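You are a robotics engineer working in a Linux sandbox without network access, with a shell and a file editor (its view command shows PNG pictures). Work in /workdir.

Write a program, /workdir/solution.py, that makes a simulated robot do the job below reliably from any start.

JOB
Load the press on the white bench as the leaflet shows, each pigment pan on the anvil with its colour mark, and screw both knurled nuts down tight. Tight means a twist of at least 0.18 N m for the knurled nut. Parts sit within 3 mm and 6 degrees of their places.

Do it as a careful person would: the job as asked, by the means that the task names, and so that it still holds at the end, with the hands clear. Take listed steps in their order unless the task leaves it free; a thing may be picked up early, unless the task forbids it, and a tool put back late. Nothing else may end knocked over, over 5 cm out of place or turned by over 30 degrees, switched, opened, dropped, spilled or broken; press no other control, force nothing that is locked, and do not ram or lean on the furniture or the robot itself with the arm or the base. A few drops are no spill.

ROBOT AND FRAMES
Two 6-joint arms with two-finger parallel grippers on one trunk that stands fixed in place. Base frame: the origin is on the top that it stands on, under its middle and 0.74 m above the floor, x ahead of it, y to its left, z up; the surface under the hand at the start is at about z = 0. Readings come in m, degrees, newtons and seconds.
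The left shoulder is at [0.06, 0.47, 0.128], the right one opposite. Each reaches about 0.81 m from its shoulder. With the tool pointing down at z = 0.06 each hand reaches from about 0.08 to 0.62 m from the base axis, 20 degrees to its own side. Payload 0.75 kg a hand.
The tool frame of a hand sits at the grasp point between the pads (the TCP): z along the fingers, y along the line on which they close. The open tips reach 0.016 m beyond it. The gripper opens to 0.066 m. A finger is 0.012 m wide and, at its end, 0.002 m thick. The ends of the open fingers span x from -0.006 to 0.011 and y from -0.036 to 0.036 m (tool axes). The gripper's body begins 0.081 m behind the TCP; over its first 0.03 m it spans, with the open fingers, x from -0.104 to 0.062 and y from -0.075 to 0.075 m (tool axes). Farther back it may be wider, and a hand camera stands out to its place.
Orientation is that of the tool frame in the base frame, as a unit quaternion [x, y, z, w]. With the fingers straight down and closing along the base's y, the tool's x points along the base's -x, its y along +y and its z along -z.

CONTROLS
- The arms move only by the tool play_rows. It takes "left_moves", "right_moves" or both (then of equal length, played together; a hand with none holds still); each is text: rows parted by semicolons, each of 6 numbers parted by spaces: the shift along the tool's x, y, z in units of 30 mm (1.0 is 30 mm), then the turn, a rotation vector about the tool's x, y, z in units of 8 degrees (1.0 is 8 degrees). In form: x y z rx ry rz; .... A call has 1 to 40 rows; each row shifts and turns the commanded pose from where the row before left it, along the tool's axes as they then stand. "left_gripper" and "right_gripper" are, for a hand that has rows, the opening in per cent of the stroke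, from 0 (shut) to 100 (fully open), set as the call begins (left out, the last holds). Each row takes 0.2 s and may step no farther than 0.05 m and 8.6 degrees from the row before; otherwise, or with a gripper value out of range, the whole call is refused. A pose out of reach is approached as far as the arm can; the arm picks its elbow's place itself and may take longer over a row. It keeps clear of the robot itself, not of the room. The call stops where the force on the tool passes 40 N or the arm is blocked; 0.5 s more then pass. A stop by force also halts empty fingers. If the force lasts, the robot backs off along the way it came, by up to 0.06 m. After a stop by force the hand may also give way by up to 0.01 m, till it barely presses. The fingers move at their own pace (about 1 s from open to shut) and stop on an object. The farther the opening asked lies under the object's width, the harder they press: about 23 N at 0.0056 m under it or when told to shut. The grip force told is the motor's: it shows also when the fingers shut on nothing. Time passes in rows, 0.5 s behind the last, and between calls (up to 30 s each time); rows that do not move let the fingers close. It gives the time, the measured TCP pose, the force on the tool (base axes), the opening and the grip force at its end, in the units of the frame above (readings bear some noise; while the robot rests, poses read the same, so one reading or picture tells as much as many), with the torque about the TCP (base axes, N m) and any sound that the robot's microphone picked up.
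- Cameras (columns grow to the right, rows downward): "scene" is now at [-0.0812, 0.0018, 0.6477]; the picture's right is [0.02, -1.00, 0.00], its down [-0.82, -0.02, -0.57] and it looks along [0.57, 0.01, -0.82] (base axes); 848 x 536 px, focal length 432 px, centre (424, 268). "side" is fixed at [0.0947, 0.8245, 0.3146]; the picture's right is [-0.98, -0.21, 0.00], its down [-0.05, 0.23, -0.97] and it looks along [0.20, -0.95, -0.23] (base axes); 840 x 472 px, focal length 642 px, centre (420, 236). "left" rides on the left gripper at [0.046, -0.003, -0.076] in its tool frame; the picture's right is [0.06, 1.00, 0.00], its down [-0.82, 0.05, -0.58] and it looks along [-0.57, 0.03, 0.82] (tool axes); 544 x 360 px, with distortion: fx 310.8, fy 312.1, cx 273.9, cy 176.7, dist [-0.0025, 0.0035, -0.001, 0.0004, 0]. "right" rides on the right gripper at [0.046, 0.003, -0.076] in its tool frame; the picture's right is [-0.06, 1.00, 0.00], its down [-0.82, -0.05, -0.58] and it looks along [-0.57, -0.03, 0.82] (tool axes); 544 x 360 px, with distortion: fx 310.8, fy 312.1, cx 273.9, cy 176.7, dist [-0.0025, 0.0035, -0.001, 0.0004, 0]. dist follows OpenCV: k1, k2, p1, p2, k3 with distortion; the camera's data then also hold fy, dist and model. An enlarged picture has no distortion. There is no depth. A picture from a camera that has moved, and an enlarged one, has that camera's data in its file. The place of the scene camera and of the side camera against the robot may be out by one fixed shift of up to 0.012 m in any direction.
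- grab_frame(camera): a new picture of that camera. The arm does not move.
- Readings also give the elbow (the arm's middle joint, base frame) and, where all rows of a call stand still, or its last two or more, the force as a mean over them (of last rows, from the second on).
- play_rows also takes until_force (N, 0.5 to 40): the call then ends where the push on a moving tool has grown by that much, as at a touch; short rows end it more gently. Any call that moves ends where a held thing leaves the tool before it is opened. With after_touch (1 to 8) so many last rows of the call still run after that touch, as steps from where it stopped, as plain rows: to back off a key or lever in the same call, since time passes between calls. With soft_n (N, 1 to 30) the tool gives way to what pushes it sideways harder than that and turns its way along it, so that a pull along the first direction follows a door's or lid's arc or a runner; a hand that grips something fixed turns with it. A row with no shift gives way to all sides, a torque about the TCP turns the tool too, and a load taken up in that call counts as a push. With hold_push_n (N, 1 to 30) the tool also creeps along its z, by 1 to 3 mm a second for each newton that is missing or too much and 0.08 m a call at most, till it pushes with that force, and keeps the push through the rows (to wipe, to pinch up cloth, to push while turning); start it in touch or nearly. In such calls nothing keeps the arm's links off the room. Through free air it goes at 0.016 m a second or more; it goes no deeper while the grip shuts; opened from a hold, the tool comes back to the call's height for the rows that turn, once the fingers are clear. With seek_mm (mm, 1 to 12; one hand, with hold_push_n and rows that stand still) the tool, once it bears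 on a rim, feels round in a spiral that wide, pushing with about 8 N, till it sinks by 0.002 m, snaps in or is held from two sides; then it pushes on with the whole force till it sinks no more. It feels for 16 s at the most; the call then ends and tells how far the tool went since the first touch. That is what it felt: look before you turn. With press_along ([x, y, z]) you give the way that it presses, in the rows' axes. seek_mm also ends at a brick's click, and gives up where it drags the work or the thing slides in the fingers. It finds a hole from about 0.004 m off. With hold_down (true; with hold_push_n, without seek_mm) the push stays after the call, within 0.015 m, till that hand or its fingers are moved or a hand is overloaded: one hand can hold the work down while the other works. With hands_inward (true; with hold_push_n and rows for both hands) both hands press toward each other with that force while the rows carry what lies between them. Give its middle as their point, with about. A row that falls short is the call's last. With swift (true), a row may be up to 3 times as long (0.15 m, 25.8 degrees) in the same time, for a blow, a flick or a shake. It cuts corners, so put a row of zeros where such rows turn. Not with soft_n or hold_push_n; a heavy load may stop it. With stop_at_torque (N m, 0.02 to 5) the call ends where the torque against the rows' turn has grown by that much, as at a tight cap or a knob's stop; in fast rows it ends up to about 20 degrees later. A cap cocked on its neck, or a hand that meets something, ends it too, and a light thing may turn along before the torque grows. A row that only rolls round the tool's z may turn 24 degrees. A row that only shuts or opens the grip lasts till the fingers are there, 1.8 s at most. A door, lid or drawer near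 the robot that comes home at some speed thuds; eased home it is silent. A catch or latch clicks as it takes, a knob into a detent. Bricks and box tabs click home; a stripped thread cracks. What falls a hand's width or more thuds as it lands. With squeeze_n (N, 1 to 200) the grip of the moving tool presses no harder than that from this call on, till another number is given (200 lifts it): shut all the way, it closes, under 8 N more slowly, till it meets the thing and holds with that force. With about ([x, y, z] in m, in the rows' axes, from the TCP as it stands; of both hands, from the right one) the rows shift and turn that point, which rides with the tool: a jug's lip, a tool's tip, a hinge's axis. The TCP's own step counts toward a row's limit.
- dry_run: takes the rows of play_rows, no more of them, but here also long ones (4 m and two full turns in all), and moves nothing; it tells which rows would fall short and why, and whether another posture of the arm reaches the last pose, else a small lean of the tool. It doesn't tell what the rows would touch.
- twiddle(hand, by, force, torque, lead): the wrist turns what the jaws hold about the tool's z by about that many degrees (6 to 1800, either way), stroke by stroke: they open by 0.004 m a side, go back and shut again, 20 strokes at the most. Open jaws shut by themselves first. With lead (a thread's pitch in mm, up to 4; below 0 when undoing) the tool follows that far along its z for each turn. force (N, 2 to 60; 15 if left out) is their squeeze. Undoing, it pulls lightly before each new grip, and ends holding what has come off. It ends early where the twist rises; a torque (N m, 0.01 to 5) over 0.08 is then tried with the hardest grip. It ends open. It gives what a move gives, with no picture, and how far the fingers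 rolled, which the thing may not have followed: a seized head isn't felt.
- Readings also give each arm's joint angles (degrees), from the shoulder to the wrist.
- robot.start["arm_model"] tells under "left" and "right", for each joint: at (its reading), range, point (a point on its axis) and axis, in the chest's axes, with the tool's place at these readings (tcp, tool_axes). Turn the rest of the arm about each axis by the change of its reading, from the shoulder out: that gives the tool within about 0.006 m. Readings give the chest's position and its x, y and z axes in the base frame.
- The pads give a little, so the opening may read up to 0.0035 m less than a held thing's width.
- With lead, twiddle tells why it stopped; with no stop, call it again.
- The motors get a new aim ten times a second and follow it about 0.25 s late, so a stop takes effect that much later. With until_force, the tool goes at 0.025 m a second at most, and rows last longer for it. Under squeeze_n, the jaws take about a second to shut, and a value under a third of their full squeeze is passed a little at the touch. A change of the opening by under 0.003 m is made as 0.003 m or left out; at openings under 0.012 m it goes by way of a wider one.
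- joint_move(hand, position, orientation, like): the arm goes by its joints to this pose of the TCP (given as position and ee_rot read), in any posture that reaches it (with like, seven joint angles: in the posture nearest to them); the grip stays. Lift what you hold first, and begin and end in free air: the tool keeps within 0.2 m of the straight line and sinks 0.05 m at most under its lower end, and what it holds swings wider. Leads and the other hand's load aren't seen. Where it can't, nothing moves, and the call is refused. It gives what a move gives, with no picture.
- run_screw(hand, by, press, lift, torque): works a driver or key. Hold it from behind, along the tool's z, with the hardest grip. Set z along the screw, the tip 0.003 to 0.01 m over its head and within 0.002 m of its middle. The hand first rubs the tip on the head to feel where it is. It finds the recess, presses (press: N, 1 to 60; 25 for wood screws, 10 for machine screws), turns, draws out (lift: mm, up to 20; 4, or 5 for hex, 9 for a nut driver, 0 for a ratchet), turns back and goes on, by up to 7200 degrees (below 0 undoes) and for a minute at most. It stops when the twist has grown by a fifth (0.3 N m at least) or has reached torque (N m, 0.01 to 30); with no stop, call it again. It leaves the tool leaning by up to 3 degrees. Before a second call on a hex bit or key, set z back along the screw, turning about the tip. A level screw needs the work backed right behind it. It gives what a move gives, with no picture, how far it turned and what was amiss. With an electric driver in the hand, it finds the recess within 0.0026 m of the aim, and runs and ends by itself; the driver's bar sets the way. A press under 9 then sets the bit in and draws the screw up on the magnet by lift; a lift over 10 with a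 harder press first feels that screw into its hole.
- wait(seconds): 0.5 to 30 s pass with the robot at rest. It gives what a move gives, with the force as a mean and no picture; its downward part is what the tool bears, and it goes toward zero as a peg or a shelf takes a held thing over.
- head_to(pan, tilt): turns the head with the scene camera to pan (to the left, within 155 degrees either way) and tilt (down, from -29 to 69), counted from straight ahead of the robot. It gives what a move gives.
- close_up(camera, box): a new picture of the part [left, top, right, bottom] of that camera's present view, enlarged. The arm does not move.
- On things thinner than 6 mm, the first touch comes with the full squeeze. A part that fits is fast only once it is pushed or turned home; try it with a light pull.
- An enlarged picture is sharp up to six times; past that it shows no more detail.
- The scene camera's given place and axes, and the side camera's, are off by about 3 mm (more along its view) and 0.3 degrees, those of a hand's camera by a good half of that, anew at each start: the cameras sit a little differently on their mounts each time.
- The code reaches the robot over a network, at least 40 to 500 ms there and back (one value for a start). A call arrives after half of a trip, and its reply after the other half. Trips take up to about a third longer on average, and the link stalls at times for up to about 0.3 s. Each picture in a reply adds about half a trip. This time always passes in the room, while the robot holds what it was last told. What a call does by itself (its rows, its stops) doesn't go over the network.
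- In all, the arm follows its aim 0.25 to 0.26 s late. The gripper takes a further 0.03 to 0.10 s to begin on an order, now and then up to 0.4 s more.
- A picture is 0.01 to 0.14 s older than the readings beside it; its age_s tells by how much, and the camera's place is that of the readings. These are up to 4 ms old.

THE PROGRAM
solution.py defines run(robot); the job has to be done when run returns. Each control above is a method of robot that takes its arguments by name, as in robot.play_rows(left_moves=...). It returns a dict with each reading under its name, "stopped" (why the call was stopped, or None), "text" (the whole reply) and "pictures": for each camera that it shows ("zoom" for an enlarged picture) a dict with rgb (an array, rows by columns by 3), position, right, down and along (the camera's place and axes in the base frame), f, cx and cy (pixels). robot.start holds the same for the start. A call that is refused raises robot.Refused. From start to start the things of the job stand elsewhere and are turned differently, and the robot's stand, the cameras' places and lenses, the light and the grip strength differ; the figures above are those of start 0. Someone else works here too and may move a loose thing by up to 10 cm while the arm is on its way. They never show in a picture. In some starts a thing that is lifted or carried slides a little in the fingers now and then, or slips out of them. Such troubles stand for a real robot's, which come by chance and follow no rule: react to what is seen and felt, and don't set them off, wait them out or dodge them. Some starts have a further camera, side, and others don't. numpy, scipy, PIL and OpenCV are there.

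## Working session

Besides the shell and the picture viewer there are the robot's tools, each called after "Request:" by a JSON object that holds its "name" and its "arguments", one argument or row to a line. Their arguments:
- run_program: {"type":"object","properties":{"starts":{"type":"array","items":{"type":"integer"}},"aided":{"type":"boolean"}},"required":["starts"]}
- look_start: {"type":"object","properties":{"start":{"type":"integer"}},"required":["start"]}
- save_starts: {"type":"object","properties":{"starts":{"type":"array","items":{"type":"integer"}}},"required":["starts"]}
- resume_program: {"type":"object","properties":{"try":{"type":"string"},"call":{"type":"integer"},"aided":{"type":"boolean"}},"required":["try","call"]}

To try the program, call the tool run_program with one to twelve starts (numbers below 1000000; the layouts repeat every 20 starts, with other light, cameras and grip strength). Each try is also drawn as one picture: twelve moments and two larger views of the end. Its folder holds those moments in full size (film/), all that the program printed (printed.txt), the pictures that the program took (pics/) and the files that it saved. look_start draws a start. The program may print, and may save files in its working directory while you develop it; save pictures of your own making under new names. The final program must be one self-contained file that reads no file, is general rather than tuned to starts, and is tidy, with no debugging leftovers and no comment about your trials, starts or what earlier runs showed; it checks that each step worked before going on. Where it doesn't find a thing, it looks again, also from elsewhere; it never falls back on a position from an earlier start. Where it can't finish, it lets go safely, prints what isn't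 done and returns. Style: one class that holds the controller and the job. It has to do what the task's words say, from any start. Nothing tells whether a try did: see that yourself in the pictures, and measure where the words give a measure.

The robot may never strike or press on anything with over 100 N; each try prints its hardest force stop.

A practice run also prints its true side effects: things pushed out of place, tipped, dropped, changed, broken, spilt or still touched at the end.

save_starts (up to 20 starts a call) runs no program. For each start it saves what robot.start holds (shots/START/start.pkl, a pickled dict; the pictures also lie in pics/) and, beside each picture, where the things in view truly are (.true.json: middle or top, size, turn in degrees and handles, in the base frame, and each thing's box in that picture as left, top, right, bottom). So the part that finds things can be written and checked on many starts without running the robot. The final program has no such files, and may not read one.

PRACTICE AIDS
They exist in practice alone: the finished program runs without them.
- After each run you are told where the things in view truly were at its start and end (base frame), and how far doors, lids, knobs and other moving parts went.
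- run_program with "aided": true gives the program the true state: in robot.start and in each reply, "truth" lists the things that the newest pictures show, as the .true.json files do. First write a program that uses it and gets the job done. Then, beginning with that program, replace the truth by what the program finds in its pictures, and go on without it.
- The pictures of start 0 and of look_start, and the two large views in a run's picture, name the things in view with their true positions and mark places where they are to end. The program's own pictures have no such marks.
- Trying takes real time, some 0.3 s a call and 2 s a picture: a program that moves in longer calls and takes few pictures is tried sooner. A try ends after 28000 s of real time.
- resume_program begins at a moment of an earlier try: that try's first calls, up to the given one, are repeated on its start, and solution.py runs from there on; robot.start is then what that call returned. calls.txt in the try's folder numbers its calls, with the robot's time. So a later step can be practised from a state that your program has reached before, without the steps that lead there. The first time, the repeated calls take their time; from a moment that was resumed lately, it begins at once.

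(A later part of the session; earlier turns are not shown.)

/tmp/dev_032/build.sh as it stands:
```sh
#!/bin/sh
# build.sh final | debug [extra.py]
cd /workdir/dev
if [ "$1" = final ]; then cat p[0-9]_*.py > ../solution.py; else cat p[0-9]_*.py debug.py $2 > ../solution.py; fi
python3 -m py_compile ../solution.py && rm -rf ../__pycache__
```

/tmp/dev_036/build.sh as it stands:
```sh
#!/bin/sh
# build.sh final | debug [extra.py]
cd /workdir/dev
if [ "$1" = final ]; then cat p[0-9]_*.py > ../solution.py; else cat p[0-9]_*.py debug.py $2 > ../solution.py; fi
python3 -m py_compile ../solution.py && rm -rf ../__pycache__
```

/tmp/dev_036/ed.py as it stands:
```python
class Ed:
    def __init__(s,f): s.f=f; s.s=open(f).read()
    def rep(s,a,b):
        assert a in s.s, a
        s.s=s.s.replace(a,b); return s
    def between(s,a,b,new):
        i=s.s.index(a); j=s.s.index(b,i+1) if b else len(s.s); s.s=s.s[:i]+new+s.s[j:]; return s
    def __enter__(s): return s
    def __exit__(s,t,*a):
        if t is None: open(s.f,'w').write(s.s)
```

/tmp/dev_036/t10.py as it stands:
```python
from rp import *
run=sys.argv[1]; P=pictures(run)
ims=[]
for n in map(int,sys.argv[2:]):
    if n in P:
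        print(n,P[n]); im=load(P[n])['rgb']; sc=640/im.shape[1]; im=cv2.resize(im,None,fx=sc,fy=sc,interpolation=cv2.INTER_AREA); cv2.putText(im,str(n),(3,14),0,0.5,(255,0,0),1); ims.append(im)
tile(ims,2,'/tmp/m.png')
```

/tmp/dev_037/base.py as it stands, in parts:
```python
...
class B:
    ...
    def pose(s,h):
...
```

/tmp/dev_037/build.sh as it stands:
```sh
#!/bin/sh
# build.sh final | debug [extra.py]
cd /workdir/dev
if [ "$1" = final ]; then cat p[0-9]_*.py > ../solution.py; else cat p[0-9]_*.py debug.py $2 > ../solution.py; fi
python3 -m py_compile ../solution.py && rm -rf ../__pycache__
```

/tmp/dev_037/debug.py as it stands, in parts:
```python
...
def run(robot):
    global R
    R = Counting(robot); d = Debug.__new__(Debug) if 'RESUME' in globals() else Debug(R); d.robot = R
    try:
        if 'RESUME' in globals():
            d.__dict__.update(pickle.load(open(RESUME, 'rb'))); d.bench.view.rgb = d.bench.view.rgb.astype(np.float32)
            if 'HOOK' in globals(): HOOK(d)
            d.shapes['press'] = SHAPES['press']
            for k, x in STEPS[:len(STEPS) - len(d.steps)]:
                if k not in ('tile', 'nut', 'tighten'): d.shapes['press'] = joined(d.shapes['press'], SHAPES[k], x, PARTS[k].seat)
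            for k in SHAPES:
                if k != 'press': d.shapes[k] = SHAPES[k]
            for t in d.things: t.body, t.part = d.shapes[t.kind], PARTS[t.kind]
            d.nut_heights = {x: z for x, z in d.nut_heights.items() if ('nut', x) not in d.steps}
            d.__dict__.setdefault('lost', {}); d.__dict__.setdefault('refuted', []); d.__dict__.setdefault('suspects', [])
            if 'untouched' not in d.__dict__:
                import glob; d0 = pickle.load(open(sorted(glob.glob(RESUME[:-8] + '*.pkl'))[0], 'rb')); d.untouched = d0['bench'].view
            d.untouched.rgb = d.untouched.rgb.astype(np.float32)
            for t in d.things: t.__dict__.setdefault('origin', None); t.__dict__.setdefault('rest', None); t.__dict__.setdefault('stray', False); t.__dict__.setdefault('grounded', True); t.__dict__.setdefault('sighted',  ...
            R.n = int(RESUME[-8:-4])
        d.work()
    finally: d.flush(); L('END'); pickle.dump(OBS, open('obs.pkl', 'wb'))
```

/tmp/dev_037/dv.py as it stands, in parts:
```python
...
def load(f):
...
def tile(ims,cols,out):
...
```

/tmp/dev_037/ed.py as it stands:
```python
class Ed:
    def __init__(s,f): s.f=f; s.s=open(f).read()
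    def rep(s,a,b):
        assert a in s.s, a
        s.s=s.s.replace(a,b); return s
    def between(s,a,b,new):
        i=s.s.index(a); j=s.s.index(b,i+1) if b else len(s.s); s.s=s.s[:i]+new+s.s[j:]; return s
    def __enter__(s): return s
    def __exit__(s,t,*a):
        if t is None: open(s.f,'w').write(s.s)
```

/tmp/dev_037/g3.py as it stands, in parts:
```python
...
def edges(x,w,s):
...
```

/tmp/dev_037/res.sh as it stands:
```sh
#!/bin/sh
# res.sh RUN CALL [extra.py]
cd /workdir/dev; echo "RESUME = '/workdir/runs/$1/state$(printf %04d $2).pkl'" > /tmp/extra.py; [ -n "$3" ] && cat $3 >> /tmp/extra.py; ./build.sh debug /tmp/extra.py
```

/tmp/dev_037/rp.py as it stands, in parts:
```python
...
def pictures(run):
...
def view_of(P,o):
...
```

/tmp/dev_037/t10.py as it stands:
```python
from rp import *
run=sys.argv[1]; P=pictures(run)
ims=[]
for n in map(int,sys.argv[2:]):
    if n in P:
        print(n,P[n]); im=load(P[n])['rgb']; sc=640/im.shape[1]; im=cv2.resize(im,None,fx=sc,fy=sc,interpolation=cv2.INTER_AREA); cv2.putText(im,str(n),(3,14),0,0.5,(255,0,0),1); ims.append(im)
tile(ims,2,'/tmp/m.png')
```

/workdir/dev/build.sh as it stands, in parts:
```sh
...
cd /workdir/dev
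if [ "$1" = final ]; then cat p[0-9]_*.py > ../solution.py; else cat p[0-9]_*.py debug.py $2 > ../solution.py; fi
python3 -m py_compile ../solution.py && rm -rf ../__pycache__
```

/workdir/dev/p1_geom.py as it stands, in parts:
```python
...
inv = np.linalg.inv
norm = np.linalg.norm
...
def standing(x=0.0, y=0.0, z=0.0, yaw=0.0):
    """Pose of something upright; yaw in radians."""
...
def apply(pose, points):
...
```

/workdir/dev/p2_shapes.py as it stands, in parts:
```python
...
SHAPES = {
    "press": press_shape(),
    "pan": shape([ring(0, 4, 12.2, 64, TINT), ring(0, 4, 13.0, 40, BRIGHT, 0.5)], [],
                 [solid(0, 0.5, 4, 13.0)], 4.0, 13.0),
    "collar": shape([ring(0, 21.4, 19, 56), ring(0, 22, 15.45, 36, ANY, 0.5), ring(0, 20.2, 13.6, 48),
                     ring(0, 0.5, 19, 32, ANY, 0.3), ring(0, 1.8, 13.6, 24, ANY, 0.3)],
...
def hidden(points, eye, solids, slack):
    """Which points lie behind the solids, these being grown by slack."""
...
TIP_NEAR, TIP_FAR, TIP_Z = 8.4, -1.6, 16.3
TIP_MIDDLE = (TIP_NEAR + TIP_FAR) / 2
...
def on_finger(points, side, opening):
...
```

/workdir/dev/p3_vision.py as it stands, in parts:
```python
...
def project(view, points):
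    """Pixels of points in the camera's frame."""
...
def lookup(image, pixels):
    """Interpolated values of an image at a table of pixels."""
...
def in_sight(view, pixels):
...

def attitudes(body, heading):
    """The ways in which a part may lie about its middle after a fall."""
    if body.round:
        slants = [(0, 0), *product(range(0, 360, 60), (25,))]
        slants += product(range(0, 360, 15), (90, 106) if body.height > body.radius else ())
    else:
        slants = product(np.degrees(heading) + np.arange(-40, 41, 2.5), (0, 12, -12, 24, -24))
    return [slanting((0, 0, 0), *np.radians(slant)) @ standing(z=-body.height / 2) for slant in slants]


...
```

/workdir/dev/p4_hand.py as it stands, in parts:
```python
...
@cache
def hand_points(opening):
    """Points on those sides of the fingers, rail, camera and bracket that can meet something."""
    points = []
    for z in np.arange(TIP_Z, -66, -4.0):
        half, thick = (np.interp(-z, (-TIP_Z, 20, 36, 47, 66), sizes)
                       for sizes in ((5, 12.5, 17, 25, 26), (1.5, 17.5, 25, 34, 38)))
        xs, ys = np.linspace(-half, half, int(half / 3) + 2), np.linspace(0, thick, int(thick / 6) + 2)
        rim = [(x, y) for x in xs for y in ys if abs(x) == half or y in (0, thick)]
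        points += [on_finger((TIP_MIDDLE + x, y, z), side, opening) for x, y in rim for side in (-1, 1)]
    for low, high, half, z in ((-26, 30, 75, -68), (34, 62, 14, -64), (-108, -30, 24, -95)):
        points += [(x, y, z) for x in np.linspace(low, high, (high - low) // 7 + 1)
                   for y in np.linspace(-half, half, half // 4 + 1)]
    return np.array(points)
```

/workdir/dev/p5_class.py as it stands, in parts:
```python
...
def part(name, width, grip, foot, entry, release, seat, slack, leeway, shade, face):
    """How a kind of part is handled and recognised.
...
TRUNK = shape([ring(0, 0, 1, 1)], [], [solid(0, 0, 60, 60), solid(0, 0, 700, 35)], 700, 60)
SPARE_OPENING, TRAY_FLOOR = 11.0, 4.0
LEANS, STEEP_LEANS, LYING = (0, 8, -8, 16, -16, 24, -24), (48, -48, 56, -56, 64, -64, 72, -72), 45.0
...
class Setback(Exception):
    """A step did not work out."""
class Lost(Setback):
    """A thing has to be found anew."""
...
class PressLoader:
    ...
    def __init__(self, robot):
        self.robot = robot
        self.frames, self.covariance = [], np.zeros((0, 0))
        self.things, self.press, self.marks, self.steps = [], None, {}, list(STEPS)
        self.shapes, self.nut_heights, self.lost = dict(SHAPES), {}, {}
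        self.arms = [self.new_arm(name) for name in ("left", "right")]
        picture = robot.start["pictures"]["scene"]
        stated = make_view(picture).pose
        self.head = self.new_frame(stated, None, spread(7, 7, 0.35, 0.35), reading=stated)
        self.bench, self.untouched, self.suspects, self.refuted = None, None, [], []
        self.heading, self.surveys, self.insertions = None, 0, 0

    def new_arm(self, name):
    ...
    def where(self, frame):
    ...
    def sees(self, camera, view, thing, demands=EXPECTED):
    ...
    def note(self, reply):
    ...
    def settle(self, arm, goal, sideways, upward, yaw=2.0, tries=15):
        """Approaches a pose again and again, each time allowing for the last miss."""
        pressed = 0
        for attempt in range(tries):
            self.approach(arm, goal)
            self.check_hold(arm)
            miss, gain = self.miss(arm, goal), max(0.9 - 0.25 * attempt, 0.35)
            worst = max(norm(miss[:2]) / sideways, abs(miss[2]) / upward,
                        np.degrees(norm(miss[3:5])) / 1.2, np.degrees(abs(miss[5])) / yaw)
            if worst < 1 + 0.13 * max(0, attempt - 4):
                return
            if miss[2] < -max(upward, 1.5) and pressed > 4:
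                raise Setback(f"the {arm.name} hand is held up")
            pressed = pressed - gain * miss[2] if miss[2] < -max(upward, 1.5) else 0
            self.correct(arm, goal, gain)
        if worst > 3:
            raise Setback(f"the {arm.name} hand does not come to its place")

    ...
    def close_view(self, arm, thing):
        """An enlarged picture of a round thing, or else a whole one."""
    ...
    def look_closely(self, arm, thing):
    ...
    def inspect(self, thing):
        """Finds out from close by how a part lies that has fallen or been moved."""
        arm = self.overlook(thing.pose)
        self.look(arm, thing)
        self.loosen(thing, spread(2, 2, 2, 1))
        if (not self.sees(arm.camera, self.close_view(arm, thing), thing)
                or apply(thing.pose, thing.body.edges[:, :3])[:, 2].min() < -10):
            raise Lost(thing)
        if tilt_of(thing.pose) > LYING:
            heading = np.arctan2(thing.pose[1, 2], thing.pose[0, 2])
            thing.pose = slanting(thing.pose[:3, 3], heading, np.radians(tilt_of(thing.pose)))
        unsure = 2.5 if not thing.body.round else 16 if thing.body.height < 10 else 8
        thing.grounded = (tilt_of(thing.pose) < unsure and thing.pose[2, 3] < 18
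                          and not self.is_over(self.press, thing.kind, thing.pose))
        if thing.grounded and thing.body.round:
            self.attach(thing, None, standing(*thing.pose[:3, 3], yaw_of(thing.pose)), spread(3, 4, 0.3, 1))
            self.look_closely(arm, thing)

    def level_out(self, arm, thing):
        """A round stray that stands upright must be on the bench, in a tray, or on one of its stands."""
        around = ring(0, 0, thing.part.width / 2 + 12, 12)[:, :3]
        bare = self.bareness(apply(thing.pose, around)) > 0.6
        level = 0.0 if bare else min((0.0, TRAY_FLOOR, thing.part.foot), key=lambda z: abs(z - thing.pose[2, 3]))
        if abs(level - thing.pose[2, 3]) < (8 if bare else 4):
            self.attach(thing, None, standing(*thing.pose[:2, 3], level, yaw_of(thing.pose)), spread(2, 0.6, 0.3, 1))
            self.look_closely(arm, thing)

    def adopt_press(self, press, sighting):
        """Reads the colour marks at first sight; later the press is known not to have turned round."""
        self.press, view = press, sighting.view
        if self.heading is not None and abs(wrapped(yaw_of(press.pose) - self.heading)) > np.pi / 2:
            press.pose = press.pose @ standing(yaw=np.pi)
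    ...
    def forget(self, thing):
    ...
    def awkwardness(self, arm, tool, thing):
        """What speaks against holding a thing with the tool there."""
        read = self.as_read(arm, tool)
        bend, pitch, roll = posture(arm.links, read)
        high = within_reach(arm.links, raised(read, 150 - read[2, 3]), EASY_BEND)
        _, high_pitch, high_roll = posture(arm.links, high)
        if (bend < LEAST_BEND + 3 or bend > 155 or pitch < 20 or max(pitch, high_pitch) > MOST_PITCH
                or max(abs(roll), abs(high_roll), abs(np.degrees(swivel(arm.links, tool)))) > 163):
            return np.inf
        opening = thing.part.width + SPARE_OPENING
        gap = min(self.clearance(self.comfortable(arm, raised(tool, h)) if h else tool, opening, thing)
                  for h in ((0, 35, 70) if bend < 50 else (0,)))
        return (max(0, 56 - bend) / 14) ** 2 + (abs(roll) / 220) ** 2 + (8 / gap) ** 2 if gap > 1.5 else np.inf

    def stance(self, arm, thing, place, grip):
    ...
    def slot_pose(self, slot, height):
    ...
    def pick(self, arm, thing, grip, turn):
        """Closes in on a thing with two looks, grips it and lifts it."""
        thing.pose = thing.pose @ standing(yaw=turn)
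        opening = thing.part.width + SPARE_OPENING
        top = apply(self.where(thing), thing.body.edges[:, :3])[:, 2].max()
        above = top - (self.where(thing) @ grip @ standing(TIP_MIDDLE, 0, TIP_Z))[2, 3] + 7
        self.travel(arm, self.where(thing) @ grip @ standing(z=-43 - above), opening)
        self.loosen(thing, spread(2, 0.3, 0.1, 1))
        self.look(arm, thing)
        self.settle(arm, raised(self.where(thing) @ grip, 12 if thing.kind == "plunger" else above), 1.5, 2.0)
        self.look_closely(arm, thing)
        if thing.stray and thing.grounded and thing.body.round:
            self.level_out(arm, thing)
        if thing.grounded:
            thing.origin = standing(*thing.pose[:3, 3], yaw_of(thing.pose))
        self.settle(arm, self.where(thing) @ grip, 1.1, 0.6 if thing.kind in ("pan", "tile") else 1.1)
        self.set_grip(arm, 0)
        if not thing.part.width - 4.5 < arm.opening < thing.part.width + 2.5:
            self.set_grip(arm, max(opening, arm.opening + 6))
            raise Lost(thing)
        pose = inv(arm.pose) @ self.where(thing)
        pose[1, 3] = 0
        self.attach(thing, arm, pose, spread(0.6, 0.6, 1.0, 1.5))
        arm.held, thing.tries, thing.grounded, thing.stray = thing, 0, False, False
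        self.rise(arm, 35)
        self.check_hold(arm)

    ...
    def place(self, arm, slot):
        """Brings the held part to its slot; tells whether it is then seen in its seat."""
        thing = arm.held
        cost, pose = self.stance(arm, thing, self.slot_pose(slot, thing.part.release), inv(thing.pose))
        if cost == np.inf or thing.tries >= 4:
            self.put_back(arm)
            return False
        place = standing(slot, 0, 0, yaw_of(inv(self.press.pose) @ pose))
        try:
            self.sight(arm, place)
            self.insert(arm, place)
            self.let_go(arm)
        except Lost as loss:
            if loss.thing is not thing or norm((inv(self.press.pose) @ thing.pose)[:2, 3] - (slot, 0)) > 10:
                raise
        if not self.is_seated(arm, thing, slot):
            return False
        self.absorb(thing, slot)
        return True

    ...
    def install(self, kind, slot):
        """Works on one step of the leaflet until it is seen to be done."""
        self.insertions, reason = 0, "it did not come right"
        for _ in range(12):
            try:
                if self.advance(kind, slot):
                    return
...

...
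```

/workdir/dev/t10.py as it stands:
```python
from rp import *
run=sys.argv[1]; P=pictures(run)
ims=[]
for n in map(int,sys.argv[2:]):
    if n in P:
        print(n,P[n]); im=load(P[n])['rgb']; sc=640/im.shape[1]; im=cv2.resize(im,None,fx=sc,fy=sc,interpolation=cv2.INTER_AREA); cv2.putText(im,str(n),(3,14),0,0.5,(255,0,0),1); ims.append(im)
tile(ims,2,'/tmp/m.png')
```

View /workdir/runs/038_start20/film.png

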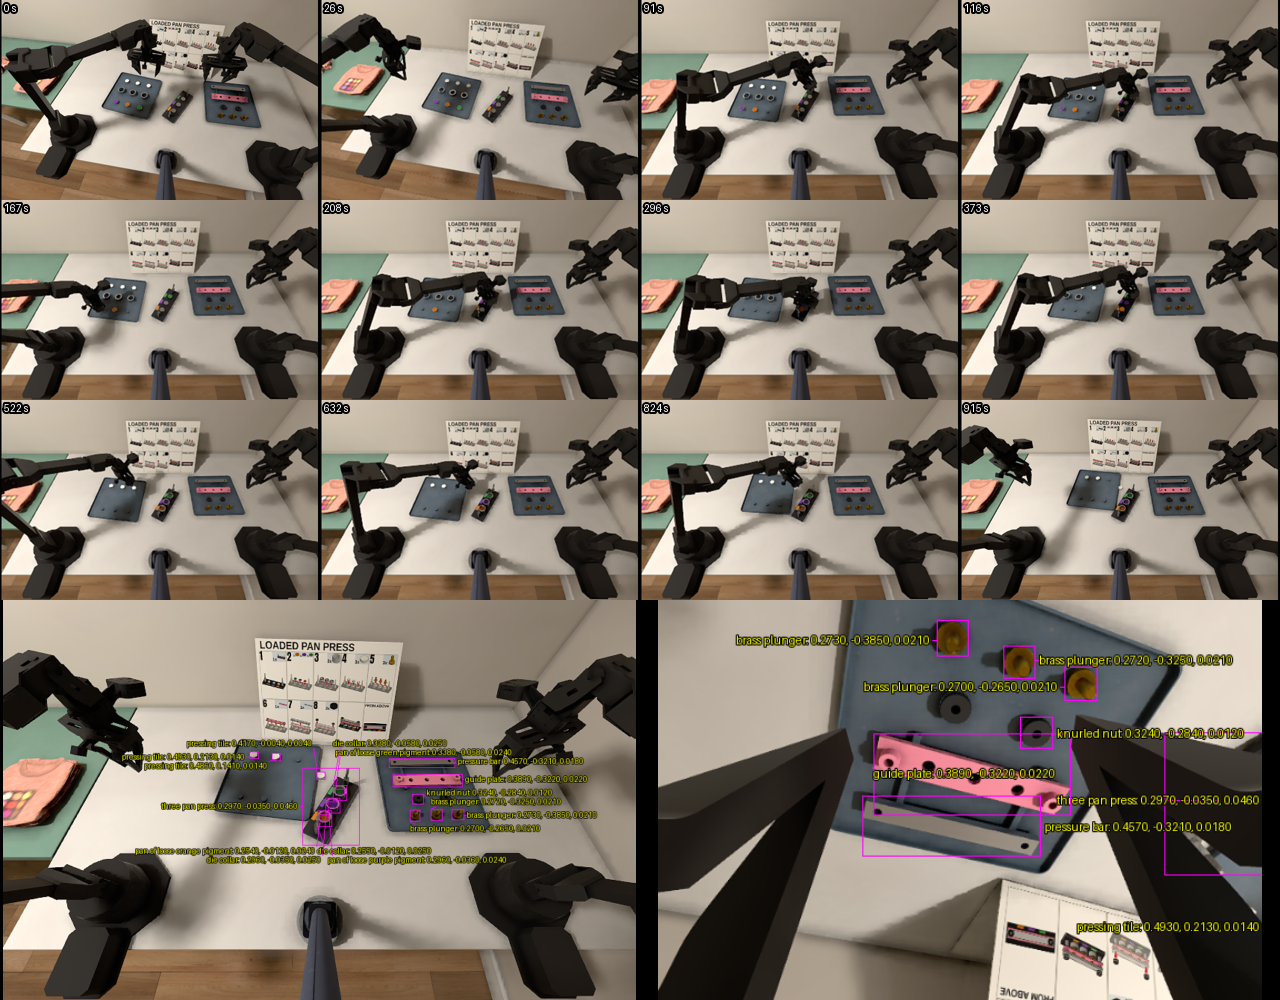

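```bash
cd /workdir/dev; python3 sm.py ../runs/038_start20 237 300 'PLAN|pick|put_|held|SETB| ap |sight|insert|!!' | cut -c1-150 | head -40; python3 t10.py ../runs/038_start20 283 284 296 297
```

```text
237/516 PLAN tile -48.0 left cost 1.9 lean 16 rest None 0.1s
237/516 pick -0.7853981633974486
240/528 ap z40.5 miss [1.4 0.7 0.3 0.4 -0.1 -0.1] bias [0. 0. 0. 0. 0. 0.] F [1.9 -1.6 3.5] w35.7 post [91. 42. -5.]
241/530 ap z40.5 miss [-1.1 -0.3 -0.3 -0.1 -0.1 0.1] bias [1.2 0.6 0.3 0.4 -0.1 -0.1] F [2.1 -1.4 5.9] w35.7 post [90. 43. -5.]
243/533 ap z30.9 miss [-1.8 -0.7 -0.2 -0.1 -0.1 0.1] bias [1.2 0.6 0.3 0.4 -0.1 -0.1] F [2.5 -1.3 4.] w35.7 post [91. 41. -5.]
244/536 ap z30.9 miss [1. -0.3 1. 0.2 0.1 -0.] bias [-0.4 -0.1 0.1 0.3 -0.2 -0.] F [2.1 -1.2 5.5] w35.7 post [92. 40. -5.]
245/538 ap z30.9 miss [-0.1 -0.5 -0.7 -0.1 -0.2 -0.1] bias [0.2 -0.3 0.8 0.4 -0.1 -0.] F [2.3 -1.5 4.2] w35.7 post [92. 41. -5.]
246/541 ap z30.9 miss [0.2 -0.3 -0.3 0.2 0.2 0.1] bias [0.2 -0.5 0.5 0.4 -0.2 -0.] F [1.4 -1.3 4.1] w35.7 post [92. 40. -5.]
248/544 put_down
250/547 held [-5.3 0.1 -0.6 0.2 15.6 -0.1]
252/552 ap z40.2 miss [-0.2 0.6 -0.4 0.3 0. 0.] bias [0. 0. 0. 0. 0. 0.] F [1.8 -1.3 4.7] w23.9 post [90. 44. -26.]
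264/568 PLAN tile -48.0 left cost 1.9 lean 16 rest None 0.3s
264/568 pick 0.2617993877991494
267/578 ap z40.7 miss [0.8 -0.7 -0.3 0.2 0. -0.2] bias [0. 0. 0. 0. 0. 0.] F [2.6 -2.5 4.8] w35.9 post [91. 42. -4.]
269/580 ap z31.0 miss [1.2 0.3 -0.8 0.3 -0.2 -0.1] bias [0. 0. 0. 0. 0. 0.] F [2.1 -1.5 4.6] w35.9 post [91. 41. -5.]
270/583 ap z31.0 miss [-0.7 0.1 -0. -0.1 -0. 0.] bias [1. 0.2 -0.7 0.2 -0.2 -0.1] F [1.6 -2.1 4.8] w35.9 post [91. 41. -4.]
272/586 sight
273/590 !! play_rows stopped in row 11 (left hand): the held thing left the tool; the commanded pose is now the measured one {'heard': 'thud'}
274/592 SETBACK the tile has slipped out of the fingers
285/612 PLAN tile -48.0 left cost 1.8 lean 16 rest None 0.1s
285/612 pick -0.7853981633974488
288/624 ap z31.0 miss [-0.2 2. -1.1 0. -0.1 -0.1] bias [0. 0. 0. 0. 0. 0.] F [1.4 -1.6 3.3] w36.0 post [72. 49. 6.]
289/626 ap z31.0 miss [-0.8 -0.5 0.2 0.1 0.3 0.1] bias [-0.3 1.8 -1. 0. -0.1 -0.1] F [0.1 -1.1 6.3] w36.1 post [73. 48. 6.]
292/630 ap z21.0 miss [-2.4 1.7 -9.2 1. 0.7 0.] bias [-0.3 1.8 -1. 0. -0.1 -0.1] F [1.7 -0.5 14.5] w36.1 post [75. 46. 5.]
293/632 ap z21.0 miss [-2.2 1.7 -7.2 0.6 0.7 -0.2] bias [-2.3 3. -9.3 0.9 0.5 -0.] F [-0.1 0.6 20.4] w36.1 post [74. 46. 6.]
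293/632 SETBACK the left hand is held up
298/638 PLAN tile -48.0 left cost 1.8 lean 16 rest None 0.3s
298/638 pick 6.935924447667101e-17
283 ../runs/038_start20/pics/324_left
284 ../runs/038_start20/pics/325_zoom
296 ../runs/038_start20/pics/338_left
297 ../runs/038_start20/pics/339_zoom
```

View /tmp/m.png

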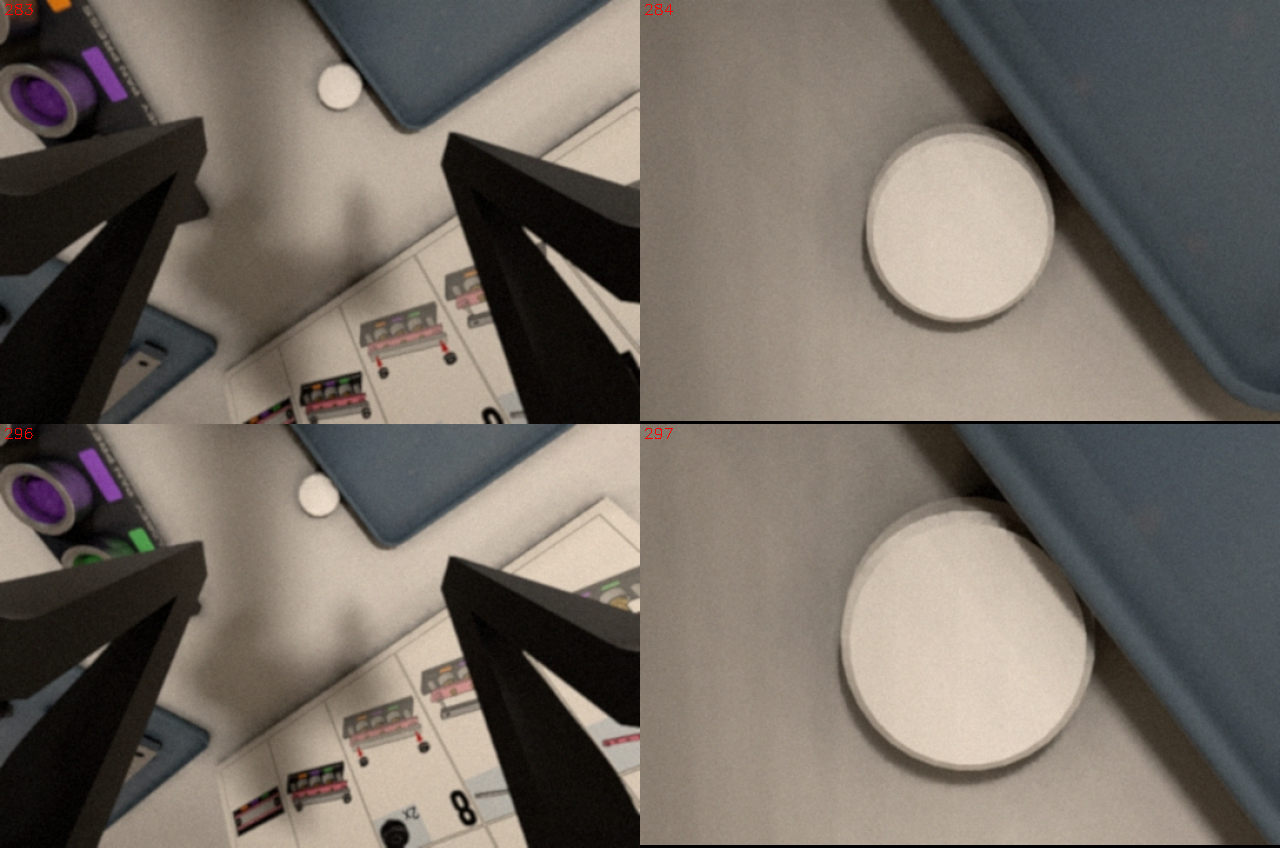

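```bash
cd /workdir/dev; python3 - <<'E'
from ed import Ed
with Ed('p3_vision.py') as e:
    e.rep('''def attitudes(body, heading):''','''def ridges(view, points):
    """Which of these points, given in the camera's frame, lie on a strong edge in the picture."""
    pixels = project(view, points)[None]
    slopes = [lookup(view.channels, pixels + way) - lookup(view.channels, pixels - way) for way in np.eye(2) / 2]
    strength = norm((slopes * lookup(view.gain, pixels))[:, 0, :, :3], axis=(0, 2))
    return (strength > 4) & in_sight(view, pixels[0])


def attitudes(body, heading):''')
E
cat > t16.py <<'E'
from rp import *
ims=[]
for run,n in [('038_start20',283),('036_start21',402),('036_start21',97),('037_start28',188),('037_start34',116),('037_start27',766)]:
    run='../runs/'+run; P=pictures(run)
    O=[o for o in pickle.load(open(run+'/obs.pkl','rb')) if abs(o['n']-n)<=1 and o['kind']!='press' and o['ok'] and 'zoom' not in P[o['n']]]
    o=O[0]; v=view_of(P,o); body=SHAPES[o['kind']]; W=o['world']; cam=o['pose']@inv(W)
    low=apply(W,body.edges[:,:3])[:,2].min()
    pts=np.array(list(product(np.arange(-39,40,1.5),np.arange(-39,40,1.5),[0])))+(*W[:2,3],low)
    keep=ridges(v,apply(cam,pts))&~hidden(apply(inv(W),pts),inv(o['pose'])[:3,3],body.solids,2.5)
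    c=project(v,o['pose'][:3,3]); im=np.clip(v.rgb,0,255).astype(np.uint8); im=cv2.resize(im,None,fx=3,fy=3)
    for u in project(v,apply(cam,pts[keep]))*3+1: cv2.circle(im,(int(u[0]),int(u[1])),2,(255,0,0),-1)
    ims.append(cv2.getRectSubPix(im,(440,440),(c[0]*3,c[1]*3)))
tile(ims,3,'/tmp/m.png')
E
python3 t16.py
```

```text
(no output)
```

View /tmp/m.png

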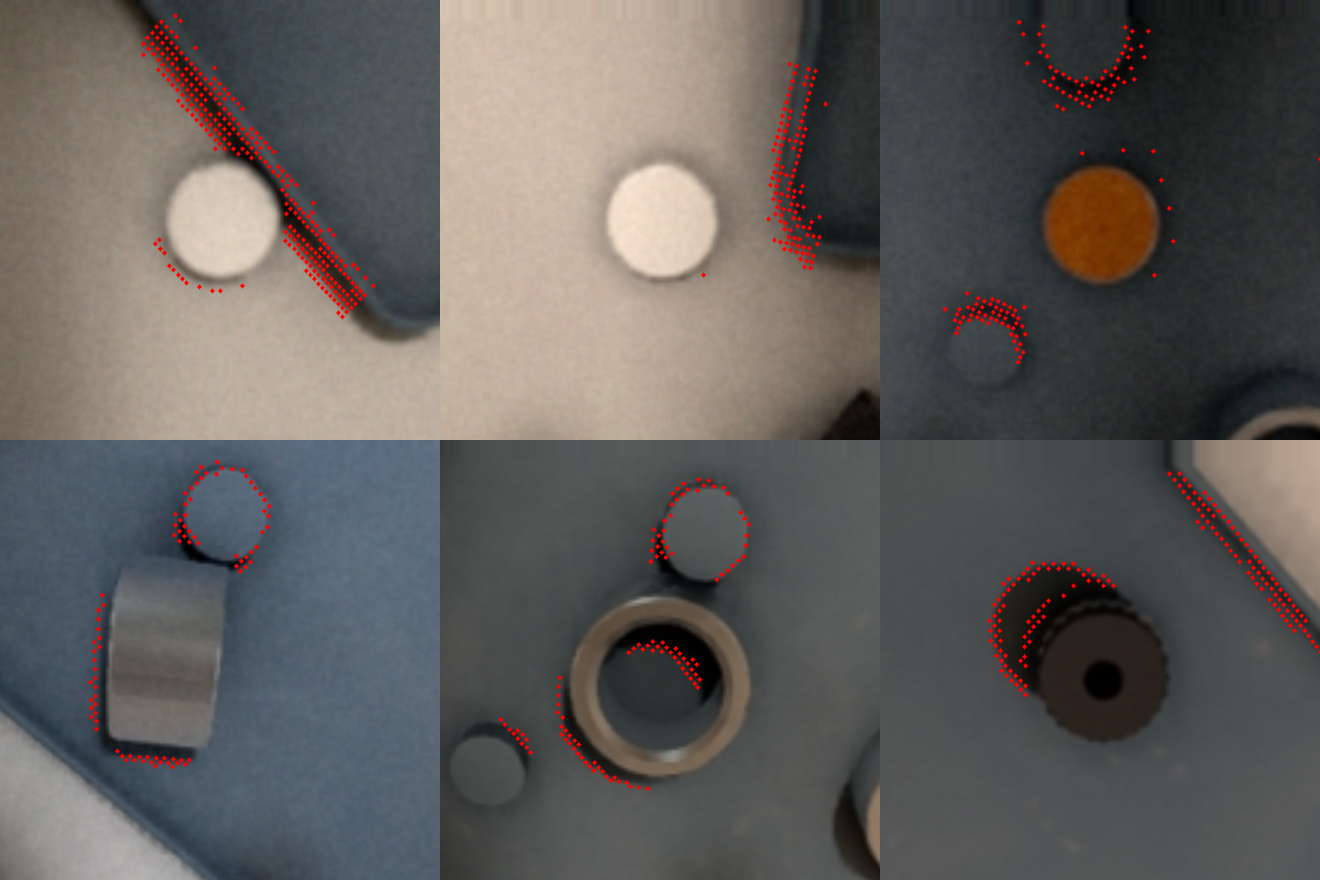

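```bash
cd /workdir/dev; python3 - <<'E'
from ed import Ed
with Ed('p4_hand.py') as e:
    e.rep('''@cache
def hand_points(opening):''','''def at_finger_ends(points, tool, opening):
    """How many of these points lie where the open fingers end."""
    x, y, z = apply(inv(tool), points).T
    return np.sum((abs(x - TIP_MIDDLE) < 8) & (abs(abs(y) - opening / 2 - 1) < 6) & (abs(z - TIP_Z + 7) < 10))


@cache
def hand_points(opening):''')
with Ed('p5_class.py') as e:
    e.rep('''        self.heading, self.surveys, self.insertions = None, 0, 0
''','''        self.heading, self.surveys, self.insertions, self.snags = None, 0, 0, np.zeros((0, 3))
''')
    e.rep('''                raise Setback(f"the {arm.name} hand is held up")
''','''                ends = [on_finger((TIP_MIDDLE, 1, TIP_Z), side, arm.opening) for side in (-1, 1)]
                self.snags = np.vstack([self.snags, apply(arm.pose, ends * 15)])
                raise Setback(f"the {arm.name} hand is held up")
''')
    e.rep('''        if (not self.sees(arm.camera, self.close_view(arm, thing), thing)
                or apply(thing.pose, thing.body.edges[:, :3])[:, 2].min() < -10):
            raise Lost(thing)
''','''        if not self.sees(arm.camera, self.close_view(arm, thing), thing) or self.heights(thing).min() < -10:
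            raise Lost(thing)
''')
    e.rep('''            self.look_closely(arm, thing)

    def level_out(''','''            self.look_closely(arm, thing)
        self.mark_snags(arm, thing)

    def heights(self, thing):
        return apply(self.where(thing), thing.body.edges[:, :3])[:, 2]

    def mark_snags(self, arm, thing):
        """Notes the edges that show around a thing, such as a tray's rim, for the finger ends to keep off."""
        steps, eye, back = np.arange(-39, 40, 1.5), self.where(arm.camera), inv(thing.pose)
        points = np.array(list(product(steps, steps, [0]))) + (*thing.pose[:2, 3], self.heights(thing).min())
        own = hidden(apply(back, points), apply(back, eye[:3, 3]), thing.body.solids, 2.5)
        marked = points[ridges(arm.wide, apply(inv(eye), points)) & ~own]
        self.snags = np.vstack([self.snags, marked + (0, 0, RIM_HEIGHT)])

    def level_out(''')
    e.rep('''        top = apply(self.where(thing), thing.body.edges[:, :3])[:, 2].max()
        above = top - (self.where(thing) @ grip @ standing(TIP_MIDDLE, 0, TIP_Z))[2, 3] + 7
''','''        above = self.heights(thing).max() - apply(self.where(thing) @ grip, (TIP_MIDDLE, 0, TIP_Z))[2] + 7
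''')
    e.rep('''SPARE_OPENING, TRAY_FLOOR = 11.0, 4.0''','''SPARE_OPENING, TRAY_FLOOR, RIM_HEIGHT = 11.0, 4.0, 12.0''')
    e.rep('''        return (max(0, 56 - bend) / 14) ** 2 + (abs(roll) / 220) ** 2 + (8 / gap) ** 2 if gap > 1.5 else np.inf
''','''        if gap <= 1.5:
            return np.inf
        strain = (max(0, 56 - bend) / 14) ** 2 + (roll / 220) ** 2
        return strain + (8 / gap) ** 2 + 0.2 * at_finger_ends(self.snags, tool, opening)
''')
    e.rep('''self.slot_pose(slot, thing.part.release), inv(thing.pose))''','''self.slot_pose(slot, thing.part.release + 1.5), inv(thing.pose))''')
    e.rep('''        self.insertions, reason = 0, "it did not come right"
''','''        self.insertions, self.snags, reason = 0, np.zeros((0, 3)), "it did not come right"
''')
E
sh res.sh 038_start20 237; python3 - <<'E'
import re
print([l for l in open('/workdir/runs/038_start20/calls.txt').read().splitlines()[272:283]])
E
```

```text
['273 589.9 s play_rows', '274 591.7 s play_rows', '275 593.6 s play_rows', '276 597.6 s play_rows', '277 598.8 s head_to', '278 598.9 s grab_frame', '279 599.3 s close_up', '280 599.5 s close_up', '281 599.8 s close_up', '282 612.0 s play_rows', '283 612.1 s grab_frame']
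```

```bash
cd /workdir/dev; cat > lose.py <<'E'

def HOOK(d):
    d.note(R.start)
    for a in d.arms: a.command, a.bias, a.parked = a.reading, np.zeros(6), False
    t = min((t for t in d.things if t.kind == LOSE[0]), key=lambda t: norm(t.pose[:2, 3] - LOSE[1]))
    d.forget(t); d.lost[t.kind] = t.pose; d.steps = d.steps[:LOSE[2]]
    global STEPS
    STEPS = STEPS[:STEPS.index(d.steps[0]) + LOSE[2]]
E
python3 - <<'E'
from ed import Ed
with Ed('debug.py') as e:
    e.rep("d.__dict__.setdefault('lost', {});","d.__dict__.setdefault('snags', np.zeros((0, 3))); d.__dict__.setdefault('lost', {});")
E
(echo "LOSE=('tile',(407,157),3)"; cat lose.py) > /tmp/x.py; sh res.sh 038_start20 237 /tmp/x.py
```

```text
(no output)
```

Request:
{"name": "resume_program", "arguments": {
  "try": "runs/038_start20",
  "call": 274
}}

```text
start 20: the program ran to its end; ended at 866 s after 123 calls; force stops 0; side effects: none; picture: runs/039_start20/film.png
truly, at the start (base frame, m): three pan press middle [0.297, -0.035, 0.046], turned 151.0 degrees; pan of loose green pigment middle [0.248, 0.177, 0.015], turned -97.0 degrees; die collar middle [0.345, 0.31, 0.015], turned -97.0 degrees; pressing tile middle [0.424, 0.3, 0.014], turned -97.0 degrees; brass plunger middle [0.27, -0.265, 0.021], turned -89.0 degrees; pan of loose purple pigment middle [0.265, 0.32, 0.015], turned -97.0 degrees; die collar middle [0.336, 0.238, 0.015], turned -97.0 degrees; pressing tile middle [0.415, 0.229, 0.014], turned -97.0 degrees; brass plunger middle [0.272, -0.325, 0.021], turned -89.0 degrees; pan of loose orange pigment middle [0.257, 0.248, 0.015], turned -97.0 degrees; die collar middle [0.327, 0.167, 0.015], turned -97.0 degrees; pressing tile middle [0.407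, 0.157, 0.014], turned -97.0 degrees; brass plunger middle [0.273, -0.385, 0.021], turned -89.0 degrees; guide plate middle [0.389, -0.322, 0.022], turned -89.0 degrees; pressure bar middle [0.457, -0.321, 0.018], turned -89.0 degrees; knurled nut middle [0.324, -0.284, 0.012], turned -89.0 degrees
truly, at the end (base frame, m): three pan press middle [0.297, -0.035, 0.046], turned 151.0 degrees; pan of loose green pigment middle [0.339, -0.058, 0.024], turned -96.0 degrees; die collar middle [0.255, -0.011, 0.025], turned -95.0 degrees; pressing tile middle [0.256, -0.01, 0.03], turned -90.0 degrees; brass plunger middle [0.27, -0.265, 0.021], turned -89.0 degrees; pan of loose purple pigment middle [0.297, -0.035, 0.024], turned -111.0 degrees; die collar middle [0.297, -0.035, 0.025], turned -81.0 degrees; pressing tile middle [0.297, -0.035, 0.03], turned -109.0 degrees; brass plunger middle [0.272, -0.325, 0.021], turned -89.0 degrees; pan of loose orange pigment middle [0.256, -0.011, 0.024], turned -81.0 degrees; die collar middle [0.339, -0.058, 0.025], turned -81.0 degrees; pressing tile middle [0.339, -0.059, 0.03], turned 117.0 degrees; brass plunger middle [0.273, -0.385, 0.021], turned -89.0 degrees; guide plate middle [0.389, -0.322, 0.022], turned -89.0 degrees; pressure bar middle [0.457, -0.321, 0.018], turned -89.0 degrees; knurled nut middle [0.324, -0.284, 0.012], turned -89.0 degrees
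The press is loaded and both nuts are tight.
```

```bash
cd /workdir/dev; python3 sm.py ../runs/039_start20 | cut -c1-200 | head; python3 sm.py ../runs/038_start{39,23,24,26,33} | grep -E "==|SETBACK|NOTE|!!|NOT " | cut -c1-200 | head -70
```

```text
== ../runs/039_start20

 | 237 tile
    244/600 NOTE found [('tile', [397, 71, 10], 0)]
    248/612 NOTE lies tile [403. 72. 3.] tilt 0 on press [-47. -150.] True
    l16 [0.3 -0.2 0.7] t1.3 | 286 tile l8 [0.4 -0.6 0.7] t0.3 | 326 tile l0 [1.3 -1.6 1.8] t4.7
    360/866 END
   
== ../runs/038_start39
    258/552 !! play_rows stopped in row 9 (left hand): the held thing left the tool; the commanded pose is now the measured one {}
== ../runs/038_start23
    76/202 !! play_rows stopped in row 4 (left hand): the held thing left the tool; the commanded pose is now the measured one {}
== ../runs/038_start24
    447/956 SETBACK the pressure bar has not found both posts
== ../runs/038_start26
== ../runs/038_start33
    106/249 !! play_rows stopped in row 9 (left hand): the held thing left the tool; the commanded pose is now the measured one {}
    NOT [4.8 -2.6 1.3] t0.1 r8 [0.7 -0.2 -0.2] t0.4
```

```bash
cd /workdir/dev; python3 sm.py ../runs/038_start39 253 263 'STEP| ap | pl | mv |!!|SEATED|settle|lower|held' | cut -c1-135; echo; python3 sm.py ../runs/038_start23 72 81 'STEP| ap | pl | mv |!!|SEATED|settle|lower|held'| cut -c1-135; echo; python3 sm.py ../runs/038_start33 102 111 'STEP| ap | pl | mv |!!|SEATED|settle|lower|held'| cut -c1-135
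```

```text
253/543 ap z59.5 miss [0.8 1.3 0.2 0.2 0.2 -0.1] bias [-2.1 -1.4 2.3 -0.6 0.1 -0.1] F [0.4 -0.8 3.5] w23.9 post [51. 77. 3.]
254/545 ap z59.5 miss [-0.9 -1.6 -1.1 0.2 0. -0.1] bias [-1.8 -1. 2.4 -0.5 0.2 -0.1] F [1. -1.5 4.4] w23.9 post [52. 77. 3.]
255/548 ap z59.5 miss [-0.3 -1.1 0.7 -0.1 -0.2 0.] bias [-2.1 -1.6 2. -0.4 0.2 -0.1] F [-0.1 1. 3.4] w23.9 post [51. 77. 3.]
256/548 held [0.2 0.1 -0.6 0.1 0.6 -0.3]
257/548 settle 0.7 1.2 2.0
258/552 !! play_rows stopped in row 9 (left hand): the held thing left the tool; the commanded pose is now the measured one {}
258/552 ap z58.0 miss [0.9 -0.8 -0.5 -0.6 -0.4 0.1] bias [0. 0. 0. 0. 0. 0.] F [-7. 12.6 -2.] w0.0 post [51. 78. 3.]
259/554 pl [327.5 13.5 58.2] F [3.2 -5.4 1.6] w36.1
260/556 mv 4 z83.2 miss [-2.5 1.2 -5.4 0.4 0.3 -0.1] bias [0. 0. 0. 0. 0. 0.] F [0.9 -0.9 -6.3] w36.1 post [47. 82. 2.]
262/556 SEATED tile True [1.6 0.3 0.6] tilt 4.5
262/556 STEP tile 48.0
263/563 mv 21 z83.2 miss [0.6 1.8 1.7 1.1 -0. -0.1] bias [0. 0. 0. 0. 0. 0.] F [1.9 -0.7 4.8] w36.1 post [93. 62. 5.]

72/193 held [0.5 0.2 0.4 0.1 0.2 -0.1]
73/193 settle 0.5 1.2 2.0
74/198 ap z42.2 miss [-0.7 -0.7 0. 0.1 0. 0.] bias [-1.7 -0.7 1. -0.3 0.2 -0.2] F [0.7 -0.5 4.8] w24.2 post [73. 71. -57.]
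75/200 ap z42.2 miss [0.4 1. 0.1 -0.1 0.2 0.1] bias [-2.3 -1.3 1. -0.3 0.2 -0.2] F [1.1 -0.8 3.6] w24.2 post [72. 71. -56.]
76/202 !! play_rows stopped in row 4 (left hand): the held thing left the tool; the commanded pose is now the measured one {}
76/202 ap z42.2 miss [-1.1 -0.3 -12.7 -0.1 -0.2 -0.4] bias [0. 0. 0. 0. 0. 0.] F [-2.3 3.8 -0.8] w0.0 post [71. 73. -56.]
77/204 pl [277.3 55.3 55.1] F [-2.3 3.4 -1.3] w37.0
78/206 mv 4 z80.1 miss [-1.6 0.2 -3. 0.4 0.2 0.1] bias [0. 0. 0. 0. 0. 0.] F [1. -1.6 -6.5] w37.0 post [69. 77. -56.]
80/206 SEATED pan True [-0.9 0.1 -0.4] tilt 0.5
80/206 STEP pan 48.0
81/214 mv 21 z83.4 miss [0.5 -0.1 -1. 0.5 0.1 0.2] bias [0. 0. 0. 0. 0. 0.] F [1. -0.1 4.2] w37.0 post [126. 65. -7.]

102/240 ap z71.9 miss [1.8 0.1 1.3 -0.1 -0.2 0.1] bias [0. 0. 0. 0. 0. 0.] F [0.4 -0.7 4.6] w24.5 post [45. 58. 18.]
103/240 settle 1.0 1.2 4.0
104/243 ap z43.9 miss [1. 0.1 2.5 -0.1 -0.4 0.2] bias [0. 0. 0. 0. 0. 0.] F [0. 1.9 3.8] w24.5 post [47. 55. 19.]
105/246 ap z43.9 miss [2. -0.3 2.5 -0.4 -0.4 0.] bias [0.8 0.1 2.2 -0.1 -0.3 0.2] F [-6. 9.2 1.1] w24.5 post [47. 55. 19.]
106/249 !! play_rows stopped in row 9 (left hand): the held thing left the tool; the commanded pose is now the measured one {}
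106/249 ap z43.9 miss [-0.7 0.8 -1.9 0.4 0.2 -0.] bias [0. 0. 0. 0. 0. 0.] F [7.9 -9.9 0.6] w0.0 post [47. 54. 19.]
107/250 pl [423.6 -39.3 45.4] F [-1.7 1.8 -1.3] w37.1
108/252 mv 4 z68.2 miss [-5.2 2.2 -15.8 1.5 1. -0.3] bias [0. 0. 0. 0. 0. 0.] F [11. -17. -2.3] w37.1 post [49. 56. 19.]
110/252 SEATED pan False [4.8 -2.6 1.3] tilt 0.1
111/260 mv 27 z241.3 miss [0.2 1.2 -1.5 0.9 0.6 -0.1] bias [0. 0. 0. 0. 0. 0.] F [6.2 -2.3 2.9] w37.1 post [103. 92. -0.]
```

```bash
cd /workdir/dev; (echo "DROP=('pan','collar','tile','plunger','bar','nut'); DROP_ROWS=(6,36)"; cat drop.py) > /tmp/x.py; sh build.sh debug /tmp/x.py
```

```text
(no output)
```

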